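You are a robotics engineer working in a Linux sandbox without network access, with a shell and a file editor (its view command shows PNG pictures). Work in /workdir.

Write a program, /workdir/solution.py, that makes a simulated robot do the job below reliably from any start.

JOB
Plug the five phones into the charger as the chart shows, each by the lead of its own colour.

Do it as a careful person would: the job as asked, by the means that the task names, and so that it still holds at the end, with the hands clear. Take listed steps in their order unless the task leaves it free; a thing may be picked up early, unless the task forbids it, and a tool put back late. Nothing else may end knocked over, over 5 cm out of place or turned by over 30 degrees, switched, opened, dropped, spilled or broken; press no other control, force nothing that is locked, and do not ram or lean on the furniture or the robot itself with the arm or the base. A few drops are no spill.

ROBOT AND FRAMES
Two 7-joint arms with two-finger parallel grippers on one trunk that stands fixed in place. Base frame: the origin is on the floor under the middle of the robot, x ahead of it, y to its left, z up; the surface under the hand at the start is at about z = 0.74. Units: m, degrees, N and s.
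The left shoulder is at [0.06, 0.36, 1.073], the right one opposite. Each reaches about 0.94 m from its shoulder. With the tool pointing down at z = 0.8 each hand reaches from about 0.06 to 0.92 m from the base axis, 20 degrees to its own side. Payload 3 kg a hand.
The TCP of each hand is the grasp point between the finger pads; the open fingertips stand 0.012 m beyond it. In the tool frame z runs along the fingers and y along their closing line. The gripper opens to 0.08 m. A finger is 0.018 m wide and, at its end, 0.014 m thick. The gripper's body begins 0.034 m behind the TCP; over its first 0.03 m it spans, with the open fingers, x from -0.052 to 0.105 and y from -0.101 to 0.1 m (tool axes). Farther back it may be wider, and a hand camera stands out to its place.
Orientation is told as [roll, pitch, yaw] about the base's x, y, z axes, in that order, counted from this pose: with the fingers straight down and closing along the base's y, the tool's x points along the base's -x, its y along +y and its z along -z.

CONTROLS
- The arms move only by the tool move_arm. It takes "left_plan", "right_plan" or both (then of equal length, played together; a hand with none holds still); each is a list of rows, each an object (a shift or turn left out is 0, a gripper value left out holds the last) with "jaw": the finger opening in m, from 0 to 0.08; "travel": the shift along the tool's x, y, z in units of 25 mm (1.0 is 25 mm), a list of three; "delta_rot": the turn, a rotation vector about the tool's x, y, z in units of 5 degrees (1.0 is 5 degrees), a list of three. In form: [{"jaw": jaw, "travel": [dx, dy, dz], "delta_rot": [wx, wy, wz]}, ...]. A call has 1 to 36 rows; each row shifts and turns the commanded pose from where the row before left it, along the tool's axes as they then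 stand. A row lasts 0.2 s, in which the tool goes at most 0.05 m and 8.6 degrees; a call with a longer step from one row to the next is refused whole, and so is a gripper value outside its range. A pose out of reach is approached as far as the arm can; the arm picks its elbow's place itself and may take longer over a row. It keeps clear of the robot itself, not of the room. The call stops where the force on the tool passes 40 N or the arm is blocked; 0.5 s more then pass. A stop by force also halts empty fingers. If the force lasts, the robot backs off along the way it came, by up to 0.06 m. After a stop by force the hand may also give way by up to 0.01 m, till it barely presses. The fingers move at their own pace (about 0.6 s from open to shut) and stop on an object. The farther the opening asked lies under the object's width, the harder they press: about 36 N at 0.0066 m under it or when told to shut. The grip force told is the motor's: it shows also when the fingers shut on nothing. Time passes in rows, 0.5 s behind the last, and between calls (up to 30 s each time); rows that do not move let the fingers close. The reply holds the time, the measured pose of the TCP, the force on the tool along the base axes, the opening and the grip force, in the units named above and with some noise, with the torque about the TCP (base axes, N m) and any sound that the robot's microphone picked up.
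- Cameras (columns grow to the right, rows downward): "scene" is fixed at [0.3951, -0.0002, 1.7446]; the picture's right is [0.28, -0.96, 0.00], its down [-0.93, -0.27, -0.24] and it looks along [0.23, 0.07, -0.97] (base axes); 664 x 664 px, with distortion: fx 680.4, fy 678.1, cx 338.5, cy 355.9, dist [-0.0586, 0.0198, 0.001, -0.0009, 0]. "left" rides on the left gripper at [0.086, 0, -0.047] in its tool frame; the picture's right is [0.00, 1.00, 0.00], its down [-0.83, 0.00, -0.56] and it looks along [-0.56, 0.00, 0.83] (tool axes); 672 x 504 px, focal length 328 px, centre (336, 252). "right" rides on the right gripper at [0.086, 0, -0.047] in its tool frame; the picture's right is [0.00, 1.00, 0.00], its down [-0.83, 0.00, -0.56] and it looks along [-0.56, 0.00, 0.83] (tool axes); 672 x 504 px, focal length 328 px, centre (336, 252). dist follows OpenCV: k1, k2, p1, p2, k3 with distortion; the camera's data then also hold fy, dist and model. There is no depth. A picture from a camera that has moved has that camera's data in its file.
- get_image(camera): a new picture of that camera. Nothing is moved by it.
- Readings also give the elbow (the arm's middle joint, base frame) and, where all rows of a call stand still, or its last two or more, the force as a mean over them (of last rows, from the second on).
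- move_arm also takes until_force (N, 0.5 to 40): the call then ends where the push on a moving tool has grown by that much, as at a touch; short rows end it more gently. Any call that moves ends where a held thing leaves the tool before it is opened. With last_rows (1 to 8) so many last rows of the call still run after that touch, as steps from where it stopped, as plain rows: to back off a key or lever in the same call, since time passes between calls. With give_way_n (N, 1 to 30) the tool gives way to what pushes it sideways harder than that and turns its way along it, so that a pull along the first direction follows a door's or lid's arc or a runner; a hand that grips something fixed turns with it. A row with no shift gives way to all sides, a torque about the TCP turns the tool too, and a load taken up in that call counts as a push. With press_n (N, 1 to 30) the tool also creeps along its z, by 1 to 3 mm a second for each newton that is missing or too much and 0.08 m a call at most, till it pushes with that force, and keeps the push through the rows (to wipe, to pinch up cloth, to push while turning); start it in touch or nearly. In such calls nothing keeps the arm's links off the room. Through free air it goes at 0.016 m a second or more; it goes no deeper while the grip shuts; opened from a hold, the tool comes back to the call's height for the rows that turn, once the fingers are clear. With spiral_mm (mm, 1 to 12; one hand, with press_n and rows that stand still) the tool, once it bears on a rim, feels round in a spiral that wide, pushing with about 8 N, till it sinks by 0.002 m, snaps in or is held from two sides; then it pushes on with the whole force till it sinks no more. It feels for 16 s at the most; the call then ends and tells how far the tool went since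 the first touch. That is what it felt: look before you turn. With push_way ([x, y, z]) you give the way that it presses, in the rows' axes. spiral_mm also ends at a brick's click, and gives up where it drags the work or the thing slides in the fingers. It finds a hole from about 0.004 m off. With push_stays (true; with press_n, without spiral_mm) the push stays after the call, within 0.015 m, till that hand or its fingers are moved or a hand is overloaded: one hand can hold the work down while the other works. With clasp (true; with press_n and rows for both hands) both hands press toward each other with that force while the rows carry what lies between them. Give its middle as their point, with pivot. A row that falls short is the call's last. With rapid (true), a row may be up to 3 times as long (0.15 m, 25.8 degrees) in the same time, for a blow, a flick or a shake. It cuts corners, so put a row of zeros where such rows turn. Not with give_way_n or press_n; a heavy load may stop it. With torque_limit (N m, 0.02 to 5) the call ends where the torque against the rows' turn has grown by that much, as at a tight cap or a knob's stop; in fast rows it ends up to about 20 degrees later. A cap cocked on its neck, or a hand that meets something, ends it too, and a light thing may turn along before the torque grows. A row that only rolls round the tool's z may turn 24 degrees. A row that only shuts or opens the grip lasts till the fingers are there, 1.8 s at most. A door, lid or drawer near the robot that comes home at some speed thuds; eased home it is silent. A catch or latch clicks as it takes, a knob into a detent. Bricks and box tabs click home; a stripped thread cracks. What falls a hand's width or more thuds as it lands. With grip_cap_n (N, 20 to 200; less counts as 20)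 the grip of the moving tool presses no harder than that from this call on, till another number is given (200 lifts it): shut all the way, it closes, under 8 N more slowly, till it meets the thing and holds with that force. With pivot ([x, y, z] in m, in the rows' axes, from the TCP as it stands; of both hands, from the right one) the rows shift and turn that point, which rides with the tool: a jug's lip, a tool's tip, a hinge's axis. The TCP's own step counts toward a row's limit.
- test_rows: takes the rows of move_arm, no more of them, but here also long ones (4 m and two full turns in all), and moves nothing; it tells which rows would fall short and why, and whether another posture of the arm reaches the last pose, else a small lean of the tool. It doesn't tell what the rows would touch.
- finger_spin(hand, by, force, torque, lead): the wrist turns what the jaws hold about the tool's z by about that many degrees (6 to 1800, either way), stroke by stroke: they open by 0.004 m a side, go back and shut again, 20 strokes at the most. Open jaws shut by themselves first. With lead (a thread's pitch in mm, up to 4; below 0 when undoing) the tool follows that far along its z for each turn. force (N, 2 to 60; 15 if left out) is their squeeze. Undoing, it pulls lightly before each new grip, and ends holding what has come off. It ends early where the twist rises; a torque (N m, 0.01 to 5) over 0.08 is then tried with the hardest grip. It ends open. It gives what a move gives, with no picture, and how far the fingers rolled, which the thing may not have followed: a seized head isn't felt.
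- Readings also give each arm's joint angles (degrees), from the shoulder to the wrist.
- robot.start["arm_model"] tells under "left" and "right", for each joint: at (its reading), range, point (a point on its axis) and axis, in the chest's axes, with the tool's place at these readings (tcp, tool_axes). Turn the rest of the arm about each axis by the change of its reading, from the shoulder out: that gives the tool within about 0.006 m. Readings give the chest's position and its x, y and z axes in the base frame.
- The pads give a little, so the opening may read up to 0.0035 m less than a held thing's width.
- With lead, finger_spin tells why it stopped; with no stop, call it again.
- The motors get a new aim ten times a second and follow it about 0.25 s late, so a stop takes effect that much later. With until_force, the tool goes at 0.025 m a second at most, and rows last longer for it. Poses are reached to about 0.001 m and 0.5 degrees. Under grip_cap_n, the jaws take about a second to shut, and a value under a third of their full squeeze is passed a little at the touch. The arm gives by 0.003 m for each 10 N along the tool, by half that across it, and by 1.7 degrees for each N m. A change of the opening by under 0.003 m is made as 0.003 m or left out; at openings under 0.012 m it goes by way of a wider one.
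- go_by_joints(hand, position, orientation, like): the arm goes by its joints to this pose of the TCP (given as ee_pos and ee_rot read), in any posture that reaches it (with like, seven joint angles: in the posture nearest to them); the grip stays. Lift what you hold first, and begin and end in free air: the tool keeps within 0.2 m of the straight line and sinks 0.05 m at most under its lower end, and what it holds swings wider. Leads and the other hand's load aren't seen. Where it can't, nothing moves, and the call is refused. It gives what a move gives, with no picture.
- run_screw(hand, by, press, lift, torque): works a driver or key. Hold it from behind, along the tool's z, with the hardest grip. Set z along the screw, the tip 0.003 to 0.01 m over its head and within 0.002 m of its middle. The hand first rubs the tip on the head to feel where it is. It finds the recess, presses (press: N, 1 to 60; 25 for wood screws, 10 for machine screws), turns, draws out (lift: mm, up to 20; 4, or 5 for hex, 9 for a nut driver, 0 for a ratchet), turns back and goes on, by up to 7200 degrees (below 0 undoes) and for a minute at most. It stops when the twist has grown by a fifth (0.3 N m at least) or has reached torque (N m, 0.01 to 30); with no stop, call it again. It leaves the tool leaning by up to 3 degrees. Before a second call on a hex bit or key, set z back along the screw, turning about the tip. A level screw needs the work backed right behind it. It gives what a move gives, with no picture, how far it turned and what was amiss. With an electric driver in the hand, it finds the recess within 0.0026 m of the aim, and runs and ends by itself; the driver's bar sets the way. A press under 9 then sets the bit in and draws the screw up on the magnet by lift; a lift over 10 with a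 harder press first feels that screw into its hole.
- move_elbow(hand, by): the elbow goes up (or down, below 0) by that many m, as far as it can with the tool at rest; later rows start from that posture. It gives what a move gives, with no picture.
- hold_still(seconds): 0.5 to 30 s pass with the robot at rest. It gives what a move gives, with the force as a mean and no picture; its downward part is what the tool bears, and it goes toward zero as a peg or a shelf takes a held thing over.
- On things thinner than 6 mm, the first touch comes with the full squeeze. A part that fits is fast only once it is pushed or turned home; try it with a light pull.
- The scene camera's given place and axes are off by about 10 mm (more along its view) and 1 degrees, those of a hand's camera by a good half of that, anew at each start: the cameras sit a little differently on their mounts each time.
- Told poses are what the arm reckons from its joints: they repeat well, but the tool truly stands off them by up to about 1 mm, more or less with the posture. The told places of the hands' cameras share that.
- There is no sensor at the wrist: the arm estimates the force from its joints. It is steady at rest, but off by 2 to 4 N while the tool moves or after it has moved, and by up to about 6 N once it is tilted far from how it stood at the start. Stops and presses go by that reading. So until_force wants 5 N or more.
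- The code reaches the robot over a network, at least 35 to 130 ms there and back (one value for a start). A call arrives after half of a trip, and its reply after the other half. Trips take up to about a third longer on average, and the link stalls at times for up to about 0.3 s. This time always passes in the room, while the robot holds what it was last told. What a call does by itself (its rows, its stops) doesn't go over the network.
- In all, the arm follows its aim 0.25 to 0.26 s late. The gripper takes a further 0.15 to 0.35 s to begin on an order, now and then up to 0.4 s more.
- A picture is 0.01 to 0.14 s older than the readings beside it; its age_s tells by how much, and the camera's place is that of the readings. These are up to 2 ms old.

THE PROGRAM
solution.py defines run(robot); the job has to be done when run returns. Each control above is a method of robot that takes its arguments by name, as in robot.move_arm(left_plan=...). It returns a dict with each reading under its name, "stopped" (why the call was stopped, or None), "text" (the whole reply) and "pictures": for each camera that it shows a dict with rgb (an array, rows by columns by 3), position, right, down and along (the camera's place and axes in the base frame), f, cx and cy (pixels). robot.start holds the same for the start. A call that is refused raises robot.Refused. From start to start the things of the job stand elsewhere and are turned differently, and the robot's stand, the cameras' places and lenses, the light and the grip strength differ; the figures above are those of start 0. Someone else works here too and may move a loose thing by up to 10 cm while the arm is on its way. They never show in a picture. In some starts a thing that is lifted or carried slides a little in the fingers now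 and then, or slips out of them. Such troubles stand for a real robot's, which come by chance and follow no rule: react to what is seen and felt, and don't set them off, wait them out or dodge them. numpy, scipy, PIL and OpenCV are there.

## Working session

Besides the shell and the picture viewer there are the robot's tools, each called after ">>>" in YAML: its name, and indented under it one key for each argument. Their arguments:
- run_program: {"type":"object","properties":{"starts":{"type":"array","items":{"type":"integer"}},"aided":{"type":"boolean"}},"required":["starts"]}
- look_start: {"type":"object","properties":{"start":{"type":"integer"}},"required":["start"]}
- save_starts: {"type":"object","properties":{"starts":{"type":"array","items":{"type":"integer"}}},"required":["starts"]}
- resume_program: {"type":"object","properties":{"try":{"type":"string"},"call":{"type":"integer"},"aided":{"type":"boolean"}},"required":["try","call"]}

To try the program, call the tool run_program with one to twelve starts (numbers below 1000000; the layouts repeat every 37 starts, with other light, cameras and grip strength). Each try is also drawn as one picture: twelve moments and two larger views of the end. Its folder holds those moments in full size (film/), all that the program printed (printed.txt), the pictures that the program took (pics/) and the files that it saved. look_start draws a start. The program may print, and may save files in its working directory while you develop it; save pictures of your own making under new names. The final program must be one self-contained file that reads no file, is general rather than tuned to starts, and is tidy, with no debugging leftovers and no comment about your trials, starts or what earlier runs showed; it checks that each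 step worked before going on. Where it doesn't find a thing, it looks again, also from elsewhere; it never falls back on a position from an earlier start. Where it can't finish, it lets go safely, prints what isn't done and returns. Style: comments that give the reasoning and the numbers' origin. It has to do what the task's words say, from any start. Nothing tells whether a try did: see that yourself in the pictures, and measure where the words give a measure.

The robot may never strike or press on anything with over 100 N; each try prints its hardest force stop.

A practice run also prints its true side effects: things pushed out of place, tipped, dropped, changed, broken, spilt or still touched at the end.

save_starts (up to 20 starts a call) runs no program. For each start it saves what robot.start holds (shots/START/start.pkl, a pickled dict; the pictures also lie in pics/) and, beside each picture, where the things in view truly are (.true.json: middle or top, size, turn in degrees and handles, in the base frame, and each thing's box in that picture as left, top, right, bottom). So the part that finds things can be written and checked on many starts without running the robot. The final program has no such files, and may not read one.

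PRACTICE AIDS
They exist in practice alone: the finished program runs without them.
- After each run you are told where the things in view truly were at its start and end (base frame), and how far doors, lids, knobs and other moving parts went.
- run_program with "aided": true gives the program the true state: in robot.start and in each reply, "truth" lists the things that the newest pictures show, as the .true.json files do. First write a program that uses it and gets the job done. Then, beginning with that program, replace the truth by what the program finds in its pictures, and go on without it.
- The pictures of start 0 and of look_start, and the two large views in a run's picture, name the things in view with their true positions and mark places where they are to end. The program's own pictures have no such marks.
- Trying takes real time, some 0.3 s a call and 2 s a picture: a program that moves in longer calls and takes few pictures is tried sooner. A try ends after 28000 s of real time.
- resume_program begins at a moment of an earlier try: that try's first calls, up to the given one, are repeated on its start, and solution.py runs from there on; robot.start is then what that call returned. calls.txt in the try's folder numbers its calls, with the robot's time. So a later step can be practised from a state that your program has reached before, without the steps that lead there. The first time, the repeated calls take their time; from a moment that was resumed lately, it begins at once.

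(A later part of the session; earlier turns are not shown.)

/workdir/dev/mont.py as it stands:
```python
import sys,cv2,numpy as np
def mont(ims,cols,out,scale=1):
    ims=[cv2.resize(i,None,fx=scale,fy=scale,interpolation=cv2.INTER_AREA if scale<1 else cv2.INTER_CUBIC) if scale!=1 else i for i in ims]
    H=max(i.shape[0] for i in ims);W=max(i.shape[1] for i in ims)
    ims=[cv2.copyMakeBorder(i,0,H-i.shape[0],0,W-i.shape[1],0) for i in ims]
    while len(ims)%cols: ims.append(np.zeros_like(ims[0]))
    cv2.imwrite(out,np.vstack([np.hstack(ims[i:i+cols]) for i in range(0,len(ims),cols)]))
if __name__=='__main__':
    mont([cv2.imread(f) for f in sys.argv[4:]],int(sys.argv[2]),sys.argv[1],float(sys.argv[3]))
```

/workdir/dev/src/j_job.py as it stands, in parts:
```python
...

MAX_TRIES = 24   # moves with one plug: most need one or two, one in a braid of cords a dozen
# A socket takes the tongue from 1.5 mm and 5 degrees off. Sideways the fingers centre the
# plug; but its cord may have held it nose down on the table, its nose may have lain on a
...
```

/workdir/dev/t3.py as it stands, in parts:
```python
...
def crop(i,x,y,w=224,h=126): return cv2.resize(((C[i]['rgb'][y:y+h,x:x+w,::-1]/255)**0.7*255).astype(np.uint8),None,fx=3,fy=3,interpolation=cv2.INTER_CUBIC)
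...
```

```bash
cd /workdir; cat dev/src/g_arm.py dev/src/h_setup.py; cat dev/z_dev.py
```

```text
# ---------------------------------------------------------------- the arms

OPEN = 0.08
WRIST_LENGTH = 0.207   # from the TCP back to the wrist's last bend
WRIST_REACH = 0.797    # farthest that point gets from the shoulder with the elbow still bent


class Arm:
    """One arm. Its poses are given in self.frame: at first the base frame, later the
    rack's frame as this arm and its camera reckon it."""

    def __init__(self, robot, hand):
        self.robot, self.hand, self.side = robot, hand, SIDE[hand]
        self.reply = start = robot.start
        self.shoulder = start["chest position"] + np.dot(start["arm_model"][hand]["point"][0],
                                                         start["chest axes"])
        self.last_joint = start["arm_model"][hand]["range"][-1]
        self.frame = Frame([0, 0, 0])
        self.mount = np.zeros(6)
        self.pad_edges = None
        self.parked = False

    @property
    def tcp(self):
        return self.frame.local(self.reply[self.hand + "_ee_pos"])

    @property
    def axes(self):
        return self.frame.axes.T @ tool_axes(*self.reply[self.hand + "_ee_rot"])

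    @property
    def gap(self):
        return self.reply[self.hand + "_finger_gap"]

    def heard(self, sound):
        return any("heard" in line and sound in line for line in self.reply["text"].splitlines())

    def spare_reach(self, tcp, axes):
        """How much farther than this pose the arm could stretch."""
        wrist = self.frame.world(tcp - WRIST_LENGTH * axes[:, 2])
        return WRIST_REACH - np.linalg.norm(wrist - self.shoulder)

    def can_turn(self, place, yaw):
        """Whether the last joint, which makes up for the arm's own bearing, allows this yaw."""
        joint = bearing(self.frame.world(place) - self.shoulder) - self.frame.yaw - yaw
        return self.last_joint[0] + 15 < joint < self.last_joint[1] - 15

    def play(self, rows, **options):
        """Play rows; returns why the arm stopped early, or None."""
        self.parked = False
        for first in range(0, len(rows), 36):
            plan = {self.hand + "_plan": rows[first:first + 36]}
            self.reply = self.robot.move_arm(**plan, **options)
            if self.reply["stopped"]:
                break
        return self.reply["stopped"]

    def move(self, *poses, step=0.04, jaw=None, rest=1, **options):
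        """Go through the poses (tcp, axes) in straight lines, starting from the measured one."""
        tcp, axes = self.tcp, self.axes
        rows = []
        for goal, goal_axes in poses:
            turn = Rotation.from_matrix(axes.T @ goal_axes).as_rotvec(degrees=True)
            count = int(max(np.linalg.norm(goal - tcp) / step, np.linalg.norm(turn) / 7.5)) + 1
            for i in range(count):
                now = axes @ Rotation.from_rotvec(turn * i / count, degrees=True).as_matrix()
                rows.append({"travel": ((goal - tcp) @ now / count / 0.025).tolist(),
                             "delta_rot": (turn / count / 5).tolist()})
            tcp, axes = goal, goal_axes
        if jaw is not None:
            rows[0]["jaw"] = float(jaw)
        return self.play(rows + [{}] * rest, **options)

    def shift(self, by, **options):
        return self.move((self.tcp + by, self.axes), **options)

    def place(self, tcp, axes, **options):
        """Move to a pose, and correct what the arm falls short of it by over 0.5 mm."""
        for _ in range(3):
            stopped = self.move((tcp, axes), **options)
            if stopped or np.linalg.norm(self.tcp - tcp) < 0.5 * MM:
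                break
        return stopped

    def grip(self, opening):
        self.play([{"jaw": float(opening)}, {}, {}])

    def picture(self):
        picture = self.robot.get_image(camera=self.hand)["pictures"][self.hand]
        turned = {key: picture[key] @ self.frame.axes for key in ("right", "down", "along")}
        return dict(picture, position=self.frame.local(picture["position"]), **turned,
                    tcp=self.tcp, tool_axes=self.axes, gap=self.gap)

    def look_from(self, tcp, axes, jaw=None):
        """Take a picture from this pose, drawn toward the shoulder as far as the reach asks."""
        tcp = np.array(tcp, float)
        while self.spare_reach(tcp, axes) < 0.01:
            tcp += 0.005 * unit((self.frame.local(self.shoulder) - tcp) * [1, 1, 0])
        self.move((tcp, axes), jaw=jaw, rest=2)
        return View(self.picture(), self.mount)

    def park(self):
        """Out of the other arm's way: high, and before its own shoulder."""
        if not self.parked:
            place = self.frame.local([0.45, 0.42 * self.side, TABLE_Z + 0.26])
            above = np.r_[self.tcp[:2], max(self.tcp[2], place[2] - 0.12)]
            self.move((above, self.axes), (place, self.frame.axes.T @ tool_axes()), rest=0)
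            self.parked = True


# ---------------------------------------------------------------- getting to know the place

class Unfinished(Exception):
    """The job cannot be carried on; the message says why."""


def calibrate_on_pads(arm):
    """A first mount for the camera, from the pads seen shut and open against the table."""
    for x, y in ((0.46, 0.20), (0.49, 0.10), (0.46, 0.30), (0.52, 0.25)):
        arm.move((np.array([x, y * arm.side, TABLE_Z + 0.16]), tool_axes(pitch=22)), jaw=0.0, rest=3)
        shut = arm.picture()
        arm.grip(OPEN)
        found = find_pads([shut, arm.picture()])
        if found:
            arm.mount, arm.pad_edges = found
            return
    raise Unfinished(f"the {arm.hand} camera does not show the finger pads")


def locate_rack(arms):
    """Calibrate both cameras roughly and find the rack, from other poses if need be."""
    for x, y, z in ((0.58, 0.10, 0.25), (0.52, 0.16, 0.31), (0.64, 0.16, 0.31)):
        views = []
        for arm in arms:
            if arm.pad_edges is None:
                calibrate_on_pads(arm)
            views.append(arm.look_from([x, y * arm.side, TABLE_Z + z], tool_axes(pitch=-10)))
            arm.park()
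        rack = find_rack(views)
        if rack:
            return rack
    raise Unfinished("the charger and the phones were not found")


def calibrate_on_rack(arm, rack):
    """Fit mount and rack to near views of the sockets, so that what this arm's camera
    and joints get wrong cancels out when it aims at one."""
    # Places of the TCP in the rack's frame (y toward the arm's own side), and its pitch.
    first = [(-0.10, 0.10, 0.134, -10), (-0.05, 0.23, 0.084, -10), (-0.05, 0.13, 0.084, -10),
             (-0.05, 0.02, 0.084, -10), (-0.10, 0.04, 0.084, -20)]
    more = [(-0.07, 0.06, 0.094, -15), (-0.04, 0.09, 0.104, 0), (-0.07, 0.18, 0.094, -15)]
    pictures = []
    for places in (first, more):
        for x, y, z, pitch in places:
            view = arm.look_from(rack.world([x, y * arm.side, z]), tool_axes(0, pitch, rack.yaw))
            pictures.append(view.picture)
        mount, fitted, agreeing = fit_rack(pictures, arm.pad_edges, arm.mount, rack)
        # Ten unknowns; twelve sightings give twenty-four numbers for them.
        if agreeing >= 12:
            arm.mount, arm.frame = mount, fitted
            return
    raise Unfinished(f"the {arm.hand} camera does not show the sockets")


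def learn_sockets(arms):
    """The socket that each plug (colour, kind) belongs in."""
    for x, y, z, pitch in ((-0.02, 0.05, 0.30, -15), (-0.06, 0.10, 0.34, -22), (-0.04, 0.0, 0.25, -25)):
        views = []
        for arm in arms:
            views.append(arm.look_from([x, y * arm.side + 0.02, z], tool_axes(pitch=pitch)))
            arm.park()
        phones = read_phones(views)
        charts = [chart for chart in map(read_chart, views) if chart]
        if phones and charts and charts[0] == charts[-1]:
            return {(colour, "large" if socket < PORTS else "small"): socket
                    for socket, colour in enumerate(charts[0] + phones)}
    raise Unfinished("the chart or the phones' colours could not be read")

import pickle
LOG=[]; SNAPS=[]
def log(*a):
    LOG.append(' '.join(str(np.round(x,3 if np.ndim(x) and np.abs(x).max()<0.6 else 4 if abs(np.max(x))<0.1 else 2)) if isinstance(x,(float,np.ndarray,np.floating)) else str(x)[:90] for x in a))
    open('log.txt','a').write(LOG[-1]+'\n')
def snap(job,views):
    M=job.table; pal=np.array([[0,0,255],[0,220,255],[0,200,0],[255,80,0],[255,255,255]])
    im=np.clip(sum((M.cords[c]+M.bodies[c])[...,None]*pal[i]*0.5 for i,c in enumerate(COLOURS))+M.seen[...,None]*40,0,255).astype(np.uint8)[::-1,::-1].copy()
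    px=lambda p:(int(im.shape[1]-(p[1]-M.low[1])/MM),int(im.shape[0]-(p[0]-M.low[0])/MM))
    for (c,k),p in job.plugs.items():
        cv2.line(im,px(p.frame.origin),px(p.frame.world([0.025,0,0])),(255,0,255),1); cv2.putText(im,k[0].upper()+str(int(p.score*100)),px(p.frame.origin+[0,-0.012,0]),0,0.4,(255,0,255),1)
    cv2.putText(im,str(len(SNAPS)),(5,25),0,0.8,(255,255,255),2)
    cv2.imwrite('map%02d.png'%len(SNAPS),im); log('== survey',len(SNAPS),sorted(job.seated),'t',int(job.arms[0].reply['clock']))
    SNAPS.append(0)
    pickle.dump(dict(last=[(v.picture) for v in views],mounts={a.hand:a.mount for a in job.arms},frames={a.hand:(a.frame.origin,a.frame.yaw) for a in job.arms},sockets=job.sockets),open('state.pkl','wb'))
def finish(job):
    import resource
    if job: print('MB',resource.getrusage(0).ru_maxrss//1024,'moves',sum(job.tries.values()),{k:v for k,v in job.tries.items() if v!=1})
```

```bash
cd /workdir; python3 - <<'E'
p='dev/src/j_job.py'; s=open(p).read()
s=s.replace("MAX_TRIES = 24   # moves with one plug: most need one or two, one in a braid of cords a dozen\n",
"# Moves with one plug. Each crossing in a braid of cords takes up to three to undo, and\n# the last six are kept for laying the plug straight and putting it in.\nMAX_TRIES = 24\n")
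open(p,'w').write(s)
E
grep -n -B3 -A2 "^MAX_TRIES" dev/src/j_job.py; dev/mk.sh dev/z_dev.py; grep -n truth solution.py; df -h /workdir | tail -1
```

```text
4-
5-# Moves with one plug. Each crossing in a braid of cords takes up to three to undo, and
6-# the last six are kept for laying the plug straight and putting it in.
7:MAX_TRIES = 24
8-# A socket takes the tongue from 1.5 mm and 5 degrees off. Sideways the fingers centre the
9-# plug; but its cord may have held it nose down on the table, its nose may have lain on a
1598 solution.py
/dev/vda        252G  5.1G   77G   7% /
```

>>> run_program:
  starts: [166,155,203,192,158,167]
  aided: true

```text
start 166: the program ran to its end; ended at 820 s after 453 calls; force stops 0; side effects: none; picture: runs/039_start166/film.png
truly, at the start (base frame, m): red charging lead middle [0.604, 0.229, 0.742]; red small plug middle [0.721, 0.298, 0.744], turned -73.0 degrees; red large plug middle [0.74, 0.237, 0.744], turned -73.0 degrees; yellow charging lead middle [0.527, 0.061, 0.743]; yellow small plug middle [0.62, 0.159, 0.744], turned -57.0 degrees; yellow large plug middle [0.654, 0.106, 0.745], turned -57.0 degrees; green charging lead middle [0.602, 0.122, 0.744]; green small plug middle [0.731, 0.084, 0.744], turned -126.0 degrees; green large plug middle [0.692, 0.033, 0.744], turned -126.0 degrees; blue charging lead middle [0.612, 0.029, 0.743]; blue small plug middle [0.701, -0.072, 0.744], turned -125.0 degrees; blue large plug middle [0.738, -0.02, 0.744], turned -125.0 degrees; white charging lead middle [0.567, -0.259, 0.742]; white small plug middle [0.702, -0.276, 0.744], turned -84.0 degrees; white large plug middle [0.695, -0.213, 0.744], turned -84.0 degrees; phone body middle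 [0.577, -0.518, 0.748], turned -90.0 degrees
truly, at the end (base frame, m): red charging lead middle [0.661, 0.18, 0.758]; red small plug middle [0.776, 0.307, 0.774], turned -90.0 degrees; red large plug middle [0.776, 0.054, 0.774], turned -90.0 degrees; yellow charging lead middle [0.658, 0.106, 0.758]; yellow small plug middle [0.776, 0.223, 0.774], turned -90.0 degrees; yellow large plug middle [0.776, -0.005, 0.774], turned -90.0 degrees; green charging lead middle [0.654, 0.095, 0.754]; green small plug middle [0.776, 0.139, 0.774], turned -90.0 degrees; green large plug middle [0.776, 0.024, 0.774], turned -90.0 degrees; blue charging lead middle [0.668, -0.057, 0.758]; blue small plug middle [0.776, -0.151, 0.774], turned -90.0 degrees; blue large plug middle [0.776, -0.066, 0.774], turned -90.0 degrees; white charging lead middle [0.653, -0.138, 0.755]; white large plug middle [0.776, -0.036, 0.773], turned -90.0 degrees; phone body middle [0.577, -0.518, 0.748], turned -90.0 degrees; phone screen middle [0.669, -0.518, 0.751], turned -90.0 degrees
truly, parts that move: brown box right front ear turns from 90 (shut) to 0 (open) degrees: -0 at the start, -0 to -0 on the way, -0 at the end
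All five phones are plugged in as the chart shows.
MB 312 moves 16 {0: 2, 1: 2, 2: 3, 4: 3}

start 155: the program ran to its end; ended at 758 s after 395 calls; force stops 0; side effects: none; picture: runs/039_start155/film.png
truly, at the start (base frame, m): red charging lead middle [0.549, 0.193, 0.742]; red small plug middle [0.683, 0.174, 0.744], turned -112.0 degrees; red large plug middle [0.66, 0.115, 0.744], turned -112.0 degrees; yellow charging lead middle [0.484, 0.044, 0.742]; yellow small plug middle [0.62, 0.041, 0.744], turned -105.0 degrees; yellow large plug middle [0.604, -0.021, 0.744], turned -105.0 degrees; green charging lead middle [0.533, -0.203, 0.743]; green small plug middle [0.63, -0.102, 0.744], turned -58.0 degrees; green large plug middle [0.656, -0.159, 0.744], turned -58.0 degrees; blue charging lead middle [0.545, -0.28, 0.743]; blue small plug middle [0.678, -0.27, 0.744], turned -77.0 degrees; blue large plug middle [0.662, -0.208, 0.744], turned -70.0 degrees; white charging lead middle [0.542, -0.409, 0.742]; white small plug middle [0.673, -0.373, 0.744], turned -61.0 degrees; white large plug middle [0.642, -0.317, 0.744], turned -61.0 degrees; boxed battery middle [0.649, 0.36, 0.748], turned -90.0 degrees
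truly, at the end (base frame, m): red charging lead middle [0.611, 0.031, 0.757]; red small plug middle [0.726, 0.157, 0.774], turned -90.0 degrees; red large plug middle [0.727, -0.095, 0.774], turned -90.0 degrees; yellow charging lead middle [0.607, -0.04, 0.757]; yellow small plug middle [0.726, 0.073, 0.774], turned -90.0 degrees; yellow large plug middle [0.726, -0.155, 0.775], turned -91.0 degrees; green charging lead middle [0.618, -0.12, 0.757]; green small plug middle [0.726, -0.011, 0.774], turned -90.0 degrees; green large plug middle [0.726, -0.126, 0.773], turned -90.0 degrees; blue charging lead middle [0.598, -0.248, 0.755]; blue small plug middle [0.726, -0.301, 0.774], turned -90.0 degrees; blue large plug middle [0.727, -0.216, 0.774], turned -90.0 degrees; white charging lead middle [0.603, -0.285, 0.756]; white small plug middle [0.726, -0.384, 0.774], turned -90.0 degrees; white large plug middle [0.726, -0.186, 0.774], turned -90.0 degrees; brown box right front ear middle [0.513, 0.482, 0.741], turned to -0.0 degrees (shut 90.0, open 0.0)
truly, parts that move: brown box right front ear turns from 90 (shut) to 0 (open) degrees: -0 at the start, -0 to -0 on the way, -0 at the end
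All five phones are plugged in as the chart shows.
MB 312 moves 13 {2: 2, 4: 3}

start 203: the program ran to its end; ended at 1049 s after 575 calls; force stops 0; side effects: none; picture: runs/039_start203/film.png
truly, at the start (base frame, m): red charging lead middle [0.604, 0.229, 0.742]; red small plug middle [0.721, 0.298, 0.744], turned -73.0 degrees; red large plug middle [0.74, 0.237, 0.744], turned -73.0 degrees; yellow charging lead middle [0.527, 0.061, 0.743]; yellow small plug middle [0.62, 0.159, 0.744], turned -57.0 degrees; yellow large plug middle [0.654, 0.106, 0.745], turned -57.0 degrees; green charging lead middle [0.602, 0.122, 0.744]; green small plug middle [0.731, 0.084, 0.744], turned -126.0 degrees; green large plug middle [0.692, 0.033, 0.744], turned -126.0 degrees; blue charging lead middle [0.612, 0.029, 0.743]; blue small plug middle [0.701, -0.072, 0.744], turned -125.0 degrees; blue large plug middle [0.738, -0.02, 0.744], turned -125.0 degrees; white charging lead middle [0.567, -0.259, 0.742]; white small plug middle [0.702, -0.276, 0.744], turned -84.0 degrees; white large plug middle [0.695, -0.213, 0.744], turned -84.0 degrees; phone body middle [0.577, -0.518, 0.748], turned -90.0 degrees
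truly, at the end (base frame, m): red charging lead middle [0.66, 0.181, 0.758]; red small plug middle [0.776, 0.307, 0.774], turned -90.0 degrees; red large plug middle [0.776, 0.054, 0.775], turned -91.0 degrees; yellow charging lead middle [0.663, 0.087, 0.758]; yellow small plug middle [0.776, 0.223, 0.774], turned -90.0 degrees; yellow large plug middle [0.776, -0.005, 0.774], turned -90.0 degrees; green charging lead middle [0.661, 0.054, 0.758]; green small plug middle [0.776, 0.139, 0.774], turned -90.0 degrees; green large plug middle [0.776, 0.024, 0.774], turned -90.0 degrees; blue charging lead middle [0.651, -0.087, 0.755]; blue small plug middle [0.776, -0.151, 0.774], turned -90.0 degrees; blue large plug middle [0.776, -0.065, 0.774], turned -90.0 degrees; white charging lead middle [0.653, -0.137, 0.756]; white small plug middle [0.776, -0.235, 0.774], turned -90.0 degrees; white large plug middle [0.777, -0.036, 0.774], turned -90.0 degrees; phone body middle [0.577, -0.518, 0.748], turned -90.0 degrees
The large yellow plug has come out again.
All five phones are plugged in as the chart shows.
MB 312 moves 23 {0: 2, 1: 4, 2: 6, 4: 5}

start 192: the program ran to its end; ended at 1323 s after 712 calls; force stops 1, the hardest at 40 N; side effects: none; picture: runs/039_start192/film.png
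truly, at the start (base frame, m): red charging lead middle [0.549, 0.193, 0.742]; red small plug middle [0.683, 0.174, 0.744], turned -112.0 degrees; red large plug middle [0.66, 0.115, 0.744], turned -112.0 degrees; yellow charging lead middle [0.484, 0.044, 0.742]; yellow small plug middle [0.62, 0.041, 0.744], turned -105.0 degrees; yellow large plug middle [0.604, -0.021, 0.744], turned -105.0 degrees; green charging lead middle [0.533, -0.203, 0.743]; green small plug middle [0.63, -0.102, 0.744], turned -58.0 degrees; green large plug middle [0.656, -0.159, 0.744], turned -58.0 degrees; blue charging lead middle [0.545, -0.28, 0.743]; blue small plug middle [0.678, -0.27, 0.744], turned -77.0 degrees; blue large plug middle [0.662, -0.208, 0.744], turned -70.0 degrees; white charging lead middle [0.542, -0.409, 0.742]; white small plug middle [0.673, -0.373, 0.744], turned -61.0 degrees; white large plug middle [0.642, -0.317, 0.744], turned -61.0 degrees; boxed battery middle [0.649, 0.36, 0.748], turned -90.0 degrees
truly, at the end (base frame, m): red charging lead middle [0.567, 0.227, 0.75]; red small plug middle [0.726, 0.157, 0.774], turned -90.0 degrees; yellow charging lead middle [0.607, -0.041, 0.756]; yellow small plug middle [0.726, 0.073, 0.774], turned -90.0 degrees; yellow large plug middle [0.726, -0.156, 0.774], turned -90.0 degrees; green charging lead middle [0.614, -0.117, 0.755]; green small plug middle [0.726, -0.011, 0.774], turned -90.0 degrees; green large plug middle [0.724, -0.126, 0.773], turned -89.0 degrees; blue charging lead middle [0.598, -0.246, 0.754]; blue small plug middle [0.726, -0.301, 0.774], turned -90.0 degrees; blue large plug middle [0.726, -0.216, 0.774], turned -91.0 degrees; white charging lead middle [0.602, -0.291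, 0.756]; white small plug middle [0.726, -0.385, 0.774], turned -90.0 degrees; white large plug middle [0.725, -0.188, 0.774], turned -81.0 degrees; brown box right front ear middle [0.513, 0.482, 0.741], turned to -0.0 degrees (shut 90.0, open 0.0); brown box right side middle [0.593, 0.482, 0.741], turned to 0.0 degrees (shut 90.0, open 0.0)
truly, parts that move: brown box right side turns from 90 (shut) to 0 (open) degrees: 0 at the start, 0 to 0 on the way, 0 at the end; brown box right front ear turns from 90 (shut) to 0 (open) degrees: -0 at the start, -0 to -0 on the way, -0 at the end
The large red plug did not go in, and has to be taken anew.
The large red plug did not go in, and has to be taken anew.
The fingers did not get hold of the large red plug.
The fingers did not get hold of the large red plug.
The fingers did not get hold of the large red plug.
The fingers did not get hold of the large red plug.
The fingers did not get hold of the large red plug.
The fingers did not get hold of the large red plug.
The fingers did not get hold of the large red plug.
The fingers did not get hold of the large red plug.
The fingers did not get hold of the large red plug.
The fingers did not get hold of the large red plug.
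The fingers did not get hold of the large red plug.
The fingers did not get hold of the large red plug.
The fingers did not get hold of the large red plug.
The fingers did not get hold of the large red plug.
The fingers did not get hold of the large red plug.
The fingers did not get hold of the large red plug.
The fingers did not get hold of the large red plug.
Not done: no loose plug can be seen and taken. Plugs that are not in: red large.
MB 312 moves 36 {0: 24, 2: 2, 4: 3}

start 158: the program ran to its end; ended at 1619 s after 835 calls; force stops 1, the hardest at 40 N; side effects: none; picture: runs/039_start158/film.png
truly, at the start (base frame, m): red charging lead middle [0.526, 0.146, 0.742]; red small plug middle [0.649, 0.204, 0.744], turned -78.0 degrees; red large plug middle [0.662, 0.141, 0.744], turned -78.0 degrees; yellow charging lead middle [0.446, -0.046, 0.742]; yellow small plug middle [0.581, -0.037, 0.744], turned -100.0 degrees; yellow large plug middle [0.57, -0.101, 0.744], turned -100.0 degrees; green charging lead middle [0.491, -0.146, 0.742]; green small plug middle [0.628, -0.107, 0.744], turned -83.0 degrees; green large plug middle [0.617, -0.167, 0.744], turned -88.0 degrees; blue charging lead middle [0.558, -0.194, 0.745]; blue small plug middle [0.626, -0.089, 0.75], turned -26.0 degrees; blue large plug middle [0.693, -0.186, 0.744], turned -88.0 degrees; white charging lead middle [0.585, -0.292, 0.743]; white small plug middle [0.678, -0.391, 0.744], turned -123.0 degrees; white large plug middle [0.713, -0.337, 0.744], turned -121.0 degrees; boxed battery middle [0.649, 0.36, 0.748], turned -90.0 degrees
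truly, at the end (base frame, m): red charging lead middle [0.61, 0.032, 0.756]; red small plug middle [0.726, 0.157, 0.774], turned -89.0 degrees; red large plug middle [0.726, -0.096, 0.774], turned -90.0 degrees; yellow charging lead middle [0.568, 0.127, 0.75]; yellow small plug middle [0.726, 0.073, 0.774], turned -89.0 degrees; yellow large plug middle [0.494, -0.003, 0.753], turned -176.0 degrees; green charging lead middle [0.597, -0.061, 0.754]; green small plug middle [0.726, -0.011, 0.774], turned -90.0 degrees; green large plug middle [0.725, -0.124, 0.774], turned -98.0 degrees; blue charging lead middle [0.597, -0.271, 0.755]; blue small plug middle [0.726, -0.301, 0.774], turned -90.0 degrees; blue large plug middle [0.726, -0.216, 0.774], turned -88.0 degrees; white charging lead middle [0.602, -0.287, 0.758]; white small plug middle [0.726, -0.385, 0.774], turned -90.0 degrees; white large plug middle [0.725, -0.188, 0.774], turned -83.0 degrees; boxed battery middle [0.649, 0.36, 0.748], turned -90.0 degrees
truly, parts that move: brown box right side turns from 90 (shut) to 0 (open) degrees: 0 at the start, 0 to 0 on the way, 0 at the end; brown box right lid wing turns from 90 (shut) to 0 (open) degrees: 0 at the start, 0 to 0 on the way, 0 at the end
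The large yellow plug did not go in, and has to be taken anew.
The large yellow plug did not go in, and has to be taken anew.
The large yellow plug did not go in, and has to be taken anew.
The fingers did not get hold of the large yellow plug.
The fingers did not get hold of the large yellow plug.
The fingers did not get hold of the large yellow plug.
The fingers did not get hold of the large yellow plug.
The fingers did not get hold of the large yellow plug.
The fingers did not get hold of the large yellow plug.
The fingers did not get hold of the large yellow plug.
The fingers did not get hold of the large yellow plug.
The fingers did not get hold of the large yellow plug.
The fingers did not get hold of the large yellow plug.
The fingers did not get hold of the large yellow plug.
Not done: no loose plug can be seen and taken. Plugs that are not in: yellow large.
MB 312 moves 37 {1: 2, 2: 24, 3: 2, 8: 3}

start 167: the program ran to its end; ended at 879 s after 490 calls; force stops 0; side effects: none; picture: runs/039_start167/film.png
truly, at the start (base frame, m): red charging lead middle [0.459, 0.328, 0.742]; red small plug middle [0.588, 0.286, 0.744], turned -121.0 degrees; red large plug middle [0.555, 0.231, 0.744], turned -121.0 degrees; yellow charging lead middle [0.489, 0.216, 0.742]; yellow small plug middle [0.626, 0.19, 0.744], turned -123.0 degrees; yellow large plug middle [0.591, 0.136, 0.744], turned -123.0 degrees; green charging lead middle [0.518, 0.014, 0.742]; green small plug middle [0.64, 0.071, 0.744], turned -79.0 degrees; green large plug middle [0.653, 0.008, 0.744], turned -79.0 degrees; blue charging lead middle [0.491, -0.142, 0.743]; blue small plug middle [0.615, -0.088, 0.744], turned -53.0 degrees; blue large plug middle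 [0.576, -0.038, 0.744], turned -54.0 degrees; white charging lead middle [0.421, -0.19, 0.743]; white small plug middle [0.548, -0.24, 0.744], turned -98.0 degrees; white large plug middle [0.555, -0.18, 0.745], turned -97.0 degrees; boxed battery middle [0.599, 0.51, 0.748], turned -90.0 degrees
truly, at the end (base frame, m): red charging lead middle [0.561, 0.183, 0.757]; red small plug middle [0.676, 0.307, 0.774], turned -90.0 degrees; red large plug middle [0.677, 0.054, 0.774], turned -90.0 degrees; yellow charging lead middle [0.576, 0.108, 0.764]; yellow small plug middle [0.676, 0.223, 0.774], turned -90.0 degrees; yellow large plug middle [0.676, -0.006, 0.774], turned -90.0 degrees; green charging lead middle [0.548, 0.079, 0.754]; green small plug middle [0.676, 0.139, 0.774], turned -90.0 degrees; green large plug middle [0.676, 0.024, 0.774], turned -90.0 degrees; blue charging lead middle [0.548, -0.1, 0.76]; blue small plug middle [0.676, -0.151, 0.774], turned -90.0 degrees; blue large plug middle [0.677, -0.066, 0.774], turned -90.0 degrees; white charging lead middle [0.553, -0.135, 0.756]; white small plug middle [0.676, -0.235, 0.774], turned -90.0 degrees; white large plug middle [0.677, -0.036, 0.774], turned -90.0 degrees; phone body middle [0.477, -0.518, 0.748], turned -90.0 degrees
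The small blue plug has come out again.
The large blue plug has slipped in the fingers, or out of them.
The large blue plug did not go in, and has to be taken anew.
All five phones are plugged in as the chart shows.
MB 312 moves 17 {0: 2, 2: 2, 3: 2, 4: 3, 8: 3}
```

```bash
cd /workdir; python3 dev/lg.py runs/039_start192 | tail -n +1 | cut -c1-260 | awk 'NR>10' | head -90
```

```text
(no output)
```

```bash
cd /workdir; cat dev/lg.py; ls runs/039_start192 | head -60 | tr '\n' ' '; grep -n -i "stop" runs/039_start192/calls.txt | head; head -5 runs/039_start192/calls.txt | cut -c1-300
```

```text
import sys,re
# compact log: one line per move; -q leaves out plain successes
def nums(l): return [float(x) for x in re.findall(r'-?\d+\.?\d*(?:e-?\d+)?',l)]
def lines(d):
    out=[];cur=''
    for l in open(d+'/log.txt'):
        l=l.strip(); w=l.split(); n=nums(l)
        if l.startswith('== survey'): out.append(cur); cur='#%s '%w[2]
        elif w[0] in('red','green','blue','white','yellow'): cur+='%s%s %d,%d,%d %s%s%s '%(w[0][0],w[1][0].upper(),n[0]*1e3,n[1]*1e3,n[2],'L' if 'left' in l else 'R','' if 'True' in l else ' WAIT',' cord' if n[3]<0.005 else '')
        elif w[0]=='near':
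            if n[3]<0.8: cur+='near%s%.2f '%(w[1][0],n[3])
        elif w[0]=='grasp': cur+='%s%s p%d%s%s%s '%('D' if 'True' in l else 'MOVE','' if n[5]>0.005 else 'cord@%d,%d'%(n[0]*1e3,n[1]*1e3),n[3],' high' if n[4]>3 else '',' t%d'%n[2] if abs(n[2])>1 and n[5]>0.005 else '',' c%.1f'%n[6] if n[6]>0.1 else '')
        elif w[0]=='down':
            if 'TOUCH' in l: cur+='TOUCH%.1f '%n[2]
        elif w[0]=='gap':
            if not(0.0115<n[0]<0.0125 or 0.0155<n[0]<0.0166): cur+='gap%.1f '%(n[0]*1e3)
        elif w[0]=='pushed': cur+=('' if n[0]==0==n[1]==n[2] else '(%g,%g,%g)'%(n[0],n[1],n[2]))+('OK%.0f '%n[3] if 'True' in l else 'no%.0f '%n[3])
        elif w[0]=='put': cur+='->%d,%d,%d '%(n[0]*1e3,n[1]*1e3,n[2])
        elif w[0]=='pressed': cur+='%d:%.0f%s '%(n[0],n[1],'SNAP' if 'True' in l else '')
        elif w[0]=='caught': cur+='caught%.0f '%n[0]
        else: cur+='['+l+'] '
    return [x for x in out+[cur] if x]
if __name__=='__main__':
    for d in sys.argv[1:]:
        if d.startswith('-'): continue
        L=lines(d)
        if '-q' in sys.argv: L=[re.sub(r'^#\d+ (\w\w) \S+ [LR] D p-?\d+ (high |t-?\d+ |c\S+ )*OK\d+ $',r'\1',x) for x in L]
        print(d[5:]+': '+' | '.join(x.strip() for x in L))
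calls.txt film film.png log.txt map00.png map01.png map02.png map03.png map04.png map05.png map06.png map07.png map08.png map09.png map10.png map11.png map12.png map13.png map14.png map15.png map16.png map17.png map18.png map19.png map20.png map21.png map22.png map23.png map24.png map25.png map26.png map27.png map28.png map29.png map30.png map31.png map32.png map33.png map34.png map35.png map36.png map37.png map38.png pics printed.txt solution.py state.pkl 1 2.8 s move_arm
2 4.5 s move_arm
3 7.1 s move_arm
4 7.1 s get_image
5 9.1 s move_arm
```

```bash
cd /workdir; python3 dev/lg.py runs/039_start192 runs/039_start158 | tr '|' '\n'
```

```text
039_start192: #0 rS -54,331,-22 L D p-10 OK7 
 #1 yS -118,198,-15 L D p-10 OK7 
 #2 wS -64,-219,30 R D p-10 OK7 
 #3 yL -134,136,-18 R WAIT MOVE p-10 ->-168,179,-9 [carried [-0.207  0.135] None] 
 #4 gS -107,53,32 R D p-10 OK8 
 #5 bL -75,-47,-5 R WAIT MOVE p-10 ->-103,29,25 [carried [-0.077  0.328] None] 
 #6 bS -59,-114,12 R D p-10 OK6 
 #7 bL -101,31,23 R WAIT MOVE p-10 ->-103,79,25 [carried [ 0.372 -0.073] None] 
 #8 gL -97,-24,-50 R D p-10 OK9 
 #9 wL -95,-163,27 R D p-10 OK9 
 #10 bL -99,80,45 R D p-10 high OK10 
 #11 yL -152,151,-42 R [spread 0.0201] D p-10 high OK10 
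 #12 rL -77,270,-13 R D p-10 high no3 (0,0,2)no4 (8,0,1.3)no5 (16,0,2.3)no8 (0,0,-2.5)no6 (0,1.5,0)no6 (0,-1.5,0)no6 (-8,0,-4.5)no5 (23,0,2.3)no10 ->-143,263,-25 [carried [ 0.066 -0.227] None] 
 #13 rL -137,259,-25 R D p-10 high no6 (0,0,2)no5 (8,0,1.3)no8 (16,0,2.3)no16 ->-168,234,-25 [carried [-0.62 -0.55] None] 
 #14 rL -147,230,-16 R D p-10 high gap17.9 
 #15 rL -147,229,-17 R D p-10 high c1.1 gap17.9 
 #16 rL -146,230,-17 L MOVE p-10 c0.2 gap17.9 
 #17 rL -147,229,-19 L cord MOVEcord@-170,238 p0 c0.6 gap2.3 ->-200,239,-31 [carried [-0.12   0.027] None] 
 #18 rL -178,226,-27 R D p-10 high gap17.9 
 #19 rL -178,226,-29 R D p-10 high c1.1 gap17.9 
 #20 rL -179,226,-30 L MOVE p-10 c0.2 gap18.2 
 #21 rL -179,225,-33 L cord MOVEcord@-199,239 p0 c0.6 gap1.9 ->-197,269,-43 [carried [0.336 0.492] None] 
 #22 rL -178,255,-34 R D p-10 high gap18.2 
 #23 rL -178,255,-34 R D p-10 high c1.1 gap17.9 
 #24 rL -178,254,-34 L MOVE p-10 c0.2 gap18.2 
 #25 rL -178,254,-35 L cord MOVEcord@-197,268 p0 c0.6 gap1.9 ->-227,266,-46 [carried [ 0.041 -0.027] None] 
 #26 rL -212,251,-45 R D p-10 high gap17.9 
 #27 rL -213,249,-48 R D p-10 high c1.1 gap17.9 
 #28 rL -213,250,-48 L MOVE p-10 c0.2 gap17.9 
 #29 rL -213,251,-53 L cord MOVEcord@-226,268 p0 c0.6 gap1.9 ->-255,274,-61 [carried [ 0.71 -1.12] None] 
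 #30 rL -245,254,-63 L D p-10 high gap17.9 
 #31 rL -244,254,-65 L D p-10 high c1.1 gap17.9 
 #32 rL -244,254,-66 L MOVE p-10 c0.2 gap18.2 
 #33 rL -244,254,-67 L cord MOVEcord@-253,273 p0 c0.6 gap1.9 ->-267,299,-71 [carried [0.229 0.4  ] None] 
 #34 rL -262,281,-75 L D p-10 high gap17.9 
 #35 rL -262,280,-74 L D p-10 high c1.1 gap17.9 
 #36 
 #37 
 #38
039_start158: #0 rS -88,359,12 L D p-10 gap12.5 OK7 
 #1 yS -156,119,-10 L D p-10 OK8 
 #2 wS -59,-234,-32 R D p-10 OK8 
 #3 gL -122,-11,2 R WAIT MOVE p-10 high c0.2 ->-133,99,25 [carried [0.199 0.099] None] 
 #4 bS -142,154,80 R WAIT MOVE p-10 ->-153,-31,25 [carried [0.363 0.49 ] None] 
 #5 yL -158,65,-47 R WAIT MOVEcord@-184,94 p0 c0.6 gap2.7 ->-255,117,-47 [carried [0.43  0.016] None] 
 #6 yL -236,78,-79 L WAIT MOVE p-10 ->-103,1,-25 [carried [ 0.49  -0.141] None] 
 #7 gS -109,49,5 R D p-10 OK7 
 #8 bL -59,-33,33 R D p-10 OK9 
 #9 wL -18,-188,-19 R cord nearl0.77 MOVEcord@-43,-178 p-18 c0.5 gap2.7 ->-108,-141,-19 [carried [0.063 0.468] None] 
 #10 wL -77,-148,-13 R D p-10 high OK8 
 #11 bS -129,30,89 R cord MOVEcord@-130,-22 p0 c0.8 TOUCH0.3 gap2.7 ->-153,-42,-71 [carried [-0.073 -0.042] None] 
 #12 bS -167,10,109 R D p-10 OK8 
 #13 gL -74,204,61 R D p-10 OK10 
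 #14 rL -73,295,21 R D p-10 high OK11 
 #15 yL -114,8,-55 R [spread 0.0203] D p-10 high no8 (0,0,2)no10 (8,0,1.3)no11 ->-148,4,-25 [carried [ 0.183 -0.085] None] 
 #16 yL -148,-2,-35 R [spread 0.0207] D p-10 high no6 (0,0,2)no6 (8,0,1.3)no7 (16,0,2.3)no8 (0,0,-2.5)no6 (0,1.5,0)no6 (0,-1.5,0)no6 (-8,0,-4.5)no4 (23,0,2.3)no10 ->-178,4,-25 [carried [-0.017  0.1  ] None] 
 #17 yL -174,-5,-53 R [spread 0.0207] D p-10 high no4 (0,0,2)no4 (8,0,1.3)no6 (16,0,2.3)no16 ->-128,4,-25 [carried [0.68 0.93] None] 
 #18 yL -98,0,-13 R [spread 0.0207] D p-10 high gap17.9 
 #19 yL -97,1,-14 R [spread 0.0207] D p-10 high c1.1 gap17.9 
 #20 yL -98,1,-15 R [spread 0.0207] MOVEcord@-134,23 p0 c0.6 gap2.3 ->-160,38,-59 [carried [ 0.023 -0.106] None] 
 #21 yL -128,13,-20 R [spread 0.0207] D p-10 high gap17.9 
 #22 yL -127,14,-21 R cord MOVEcord@-149,24 p0 c0.6 gap2.3 ->-178,18,-38 [carried [-0.8259 -0.0803] None] 
 #23 yL -159,7,-26 R [spread 0.0207] D p-10 high c1.1 gap17.9 
 #24 yL -159,8,-26 R cord MOVEcord@-177,18 p0 c0.6 gap2.3 ->-206,26,-44 [carried [ 0.97 -0.4 ] None] 
 #25 yL -183,4,-24 L cord MOVE p-10 gap17.9 
 #26 yL -174,13,12 L cord MOVEcord@-203,26 p0 c0.6 gap2.3 ->-224,47,-54 [carried [-0.458  0.3  ] None] 
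 #27 yL -210,27,-48 L cord MOVE p-10 c0.1 gap17.9 
 #28 yL -210,28,-48 L cord MOVEcord@-224,48 p0 c1.0 gap2.3 ->-261,94,-61 [carried [0.269 0.445] None] 
 #29 yL -249,71,-63 R [spread 0.0207] D p-10 high c0.1 gap0.0 
 #30 yL -249,71,-63 R [spread 0.0211] D p-10 high c1.1 gap0.0 
 #31 yL -249,71,-63 R [spread 0.0211] MOVE p-10 high c0.3 gap0.0 
 #32 yL -249,70,-63 L cord MOVEcord@-261,94 p0 c0.6 gap2.3 ->-277,119,-68 [carried [-0.419 -0.408] None] 
 #33 yL -269,95,-71 R [spread 0.0207] D p-10 high gap0.0 
 #34 yL -268,94,-71 L [spread 0.0215] MOVEcord@-278,120 p0 c0.6 gap2.3 ->-278,149,-78 [carried [ 0.458 -0.244] None] 
 #35 yL -272,124,-79 L [spread 0.0211] MOVE p-10 gap17.9 
 #36 yL -270,124,-78 L [spread 0.0211] MOVEcord@-277,150 p0 c0.6 gap2.3 ->-245,182,-84 [carried [0.298 0.346] None] 
 #37 
 #38 
 #39
```

```bash
cd /workdir; grep -n "" runs/039_start192/log.txt | sed -n '/survey 11/,/survey 16/p' | cut -c1-200; ls runs/039_start192/pics | sed -n '1,200p' | tr '\n' ' '
```

```text
81:== survey 11 [1, 3, 4, 5, 6, 7, 8, 9] t 494
82:yellow large [-0.152  0.151] -42.5 right True 0.017 0.1
83:  spread 0.0201
84:  near large [-0.151  0.151] -42.25 0.97 pitch 15
85:  grasp True [-0.158  0.157] 0.0 -10 4.4 0.017 0.1
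86:  down [-0.01  0.74  0.05] None
87:  gap 0.016
88:  pushed 0 0 0 [ 9.96 -0.19 -0.8 ] True
89:== survey 12 [1, 2, 3, 4, 5, 6, 7, 8, 9] t 542
90:red large [-0.077  0.27 ] -13.21 right True 0.017 0.1
91:  near large [-0.077  0.27 ] -13.75 0.97 pitch 5
92:  grasp True [-0.085  0.272] 0.0 -10 4.4 0.017 0.1
93:  down [-0.67  0.12  0.25] None
94:  gap 0.016
95:  pushed 0 0 0 [ 2.55  1.43 -0.53] False
96:  pushed 0 0 2 [4.15 1.43 0.57] False
97:  pushed 8 0 1.3 [4.74 1.63 2.07] False
98:  pushed 16 0 2.3 [ 7.95  0.23 -2.36] False
99:  pushed 0 0 -2.5 [ 5.85  0.83 -2.83] False
100:  pushed 0 1.5 0 [ 6.26  2.12 -1.43] False
101:  pushed 0 -1.5 0 [ 6.35 -0.58 -0.33] False
102:  pushed -8 0 -4.5 [ 4.73  1.02 -5.26] False
103:  pushed 23 0 2.3 [10.38  0.72  1.67] False
104:  put down at [-0.143  0.263] -25.0
105:  carried [ 0.066 -0.227] None
106:== survey 13 [1, 2, 3, 4, 5, 6, 7, 8, 9] t 653
107:red large [-0.137  0.259] -25.0 right True 0.017 0.1
108:  near large [-0.137  0.259] -27.0 0.97 pitch 15
109:  grasp True [-0.145  0.264] 0.0 -10 4.4 0.017 0.1
110:  down [-0.189  0.312  0.053] None
111:  gap 0.016
112:  pushed 0 0 0 [ 5.86  0.52 -7.59] False
113:  pushed 0 0 2 [5.36 1.03 0.91] False
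114:  pushed 8 0 1.3 [7.61 1.12 0.37] False
115:  pushed 16 0 2.3 [15.6   0.9  -4.11] False
116:  put down at [-0.168  0.234] -25.0
117:  carried [-0.62 -0.55] None
118:== survey 14 [1, 2, 3, 4, 5, 6, 7, 8, 9] t 732
119:red large [-0.147  0.23 ] -16.25 right True 0.017 0.1
120:  near large [-0.146  0.229] -20.0 0.87 pitch 15
121:  grasp True [-0.154  0.232] 0.0 -10 4.4 0.017 0.1
122:  down [-0.575 -0.354  0.553] None
123:  gap 0.0179
124:== survey 15 [1, 2, 3, 4, 5, 6, 7, 8, 9] t 761
125:red large [-0.147  0.229] -17.0 right True 0.017 1.1
126:  near large [-0.146  0.228] -21.0 0.86 pitch 15
127:  grasp True [-0.155  0.231] 0.0 -10 4.4 0.017 1.1
128:  down [-0.48  1.12  0.25] None
129:  gap 0.0179
130:== survey 16 [1, 2, 3, 4, 5, 6, 7, 8, 9] t 787
000_left.json 000_left.png 000_right.json 000_right.png 000_scene.json 000_scene.png 005_left.json 005_left.png 007_left.json 007_left.png 009_left.json 009_left.png 013_right.json 013_right.png 015_right.json 015_right.png 018_right.json 018_right.png 022_left.json 022_left.png 024_left.json 024_left.png 026_left.json 026_left.png 029_left.json 029_left.png 031_left.json 031_left.png 035_right.json 035_right.png 037_right.json 037_right.png 040_right.json 040_right.png 042_right.json 042_right.png 044_right.json 044_right.png 048_left.json 048_left.png 052_right.json 052_right.png 056_left.json 056_left.png 059_right.json 059_right.png 063_left.json 063_left.png 084_left.json 084_left.png 087_right.json 087_right.png 091_left.json 091_left.png 111_left.json 111_left.png 114_right.json 114_right.png 117_right.json 117_right.png 137_right.json 137_right.png 140_left.json 140_left.png 143_right.json 143_right.png 158_right.json 158_right.png 160_left.json 160_left.png 164_right.json 164_right.png 182_right.json 182_right.png 184_left.json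 184_left.png 188_right.json 188_right.png 201_right.json 201_right.png 203_left.json 203_left.png 207_right.json 207_right.png 225_right.json 225_right.png 227_left.json 227_left.png 231_right.json 231_right.png 244_right.json 244_right.png 246_left.json 246_left.png 249_right.json 249_right.png 267_right.json 267_right.png 269_left.json 269_left.png 272_right.json 272_right.png 291_right.json 291_right.png 293_left.json 293_left.png 296_right.json 296_right.png 312_right.json 312_right.png 314_left.json 314_left.png 323_right.json 323_right.png 339_right.json 339_right.png 341_left.json 341_left.png 344_right.json 344_right.png 391_right.json 391_right.png 393_left.json 393_left.png 397_right.json 397_right.png 427_right.json 427_right.png 429_left.json 429_left.png 433_right.json 433_right.png 442_right.json 442_right.png 444_left.json 444_left.png 447_right.json 447_right.png 457_right.json 457_right.png 459_left.json 459_left.png 462_left.json 462_left.png 471_left.json 471_left.png 473_right.json 473_right.png 476_left.json 476_left.png 489_left.json 489_left.png 491_right.json 491_right.png 494_right.json 494_right.png 504_right.json 504_right.png 506_left.json 506_left.png 509_right.json 509_right.png 518_right.json 518_right.png 520_left.json 520_left.png 523_left.json 523_left.png 533_left.json 533_left.png 535_right.json 535_right.png 538_left.json 538_left.png 550_left.json 550_left.png 552_right.json 552_right.png 555_right.json 555_right.png 565_right.json 565_right.png 567_left.json 567_left.png 570_right.json 570_right.png 579_right.json 579_right.png 581_left.json 581_left.png 584_left.json 584_left.png 594_left.json 594_left.png 596_right.json 596_right.png 599_left.json 599_left.png 611_left.json 611_left.png 
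```

View /workdir/runs/039_start192/film.png

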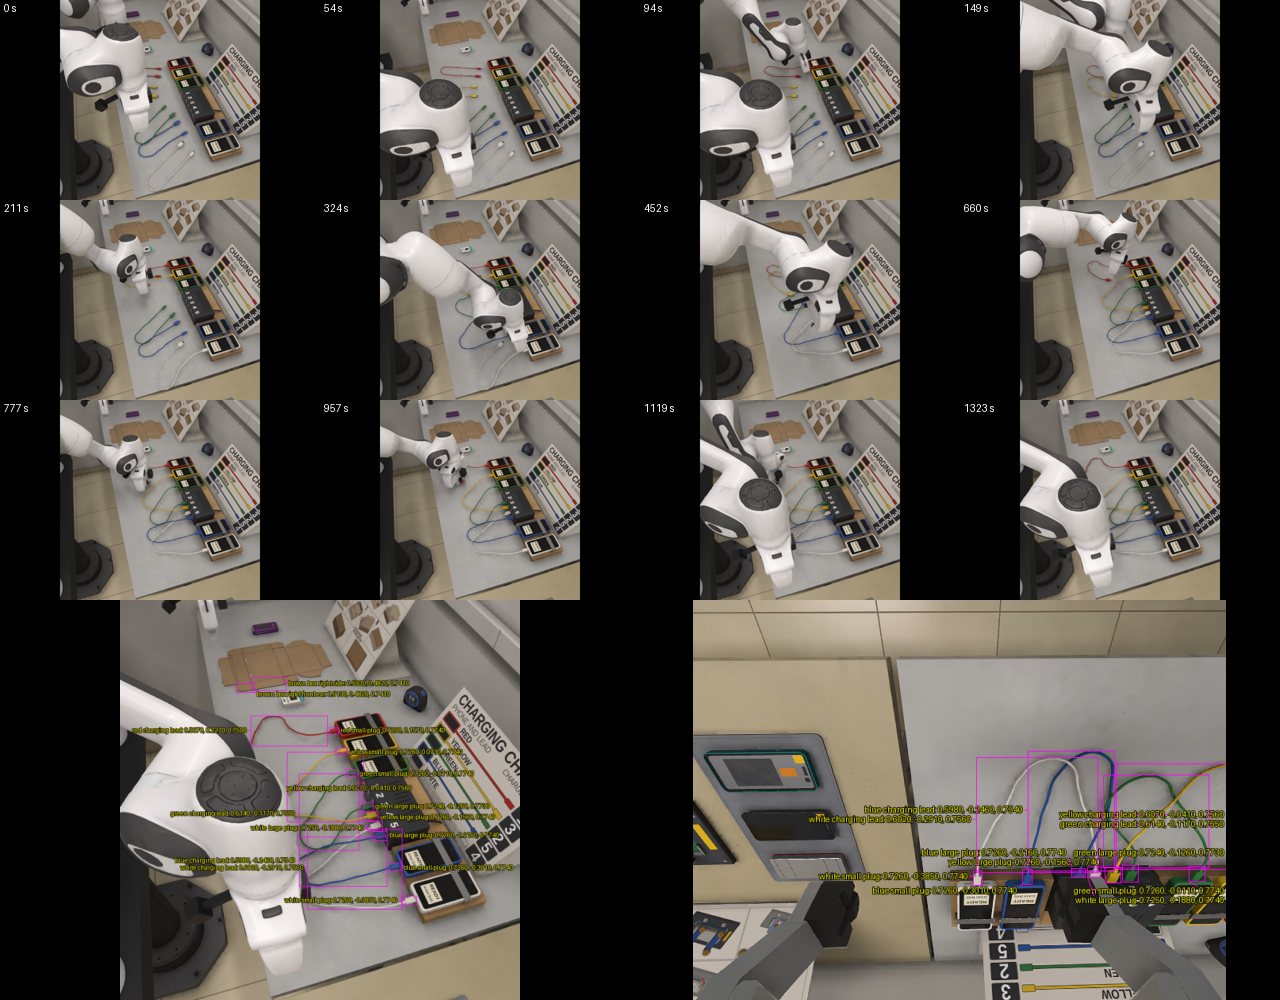

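```bash
cd /workdir; cat > /tmp/crop.py <<'E'
import sys,cv2,numpy as np
# crop.py out scale x0 y0 x1 y1 cols files...
out,s=sys.argv[1],float(sys.argv[2]); x0,y0,x1,y1,cols=map(int,sys.argv[3:8]); ims=[]
for f in sys.argv[8:]:
    im=cv2.resize(cv2.imread(f)[y0:y1,x0:x1],None,fx=s,fy=s,interpolation=cv2.INTER_CUBIC); cv2.putText(im,f.split('/')[-1],(4,16),0,0.55,(255,0,255),2); ims.append(im)
while len(ims)%cols: ims.append(np.zeros_like(ims[0]))
cv2.imwrite(out,np.vstack([np.hstack(ims[i:i+cols]) for i in range(0,len(ims),cols)]))
E
cp /tmp/crop.py dev/crop.py; P=runs/039_start192/pics; python3 dev/mont.py v/a.png 2 1 $P/339_right.png $P/344_right.png $P/397_right.png $P/433_right.png
```

```text
(no output)
```

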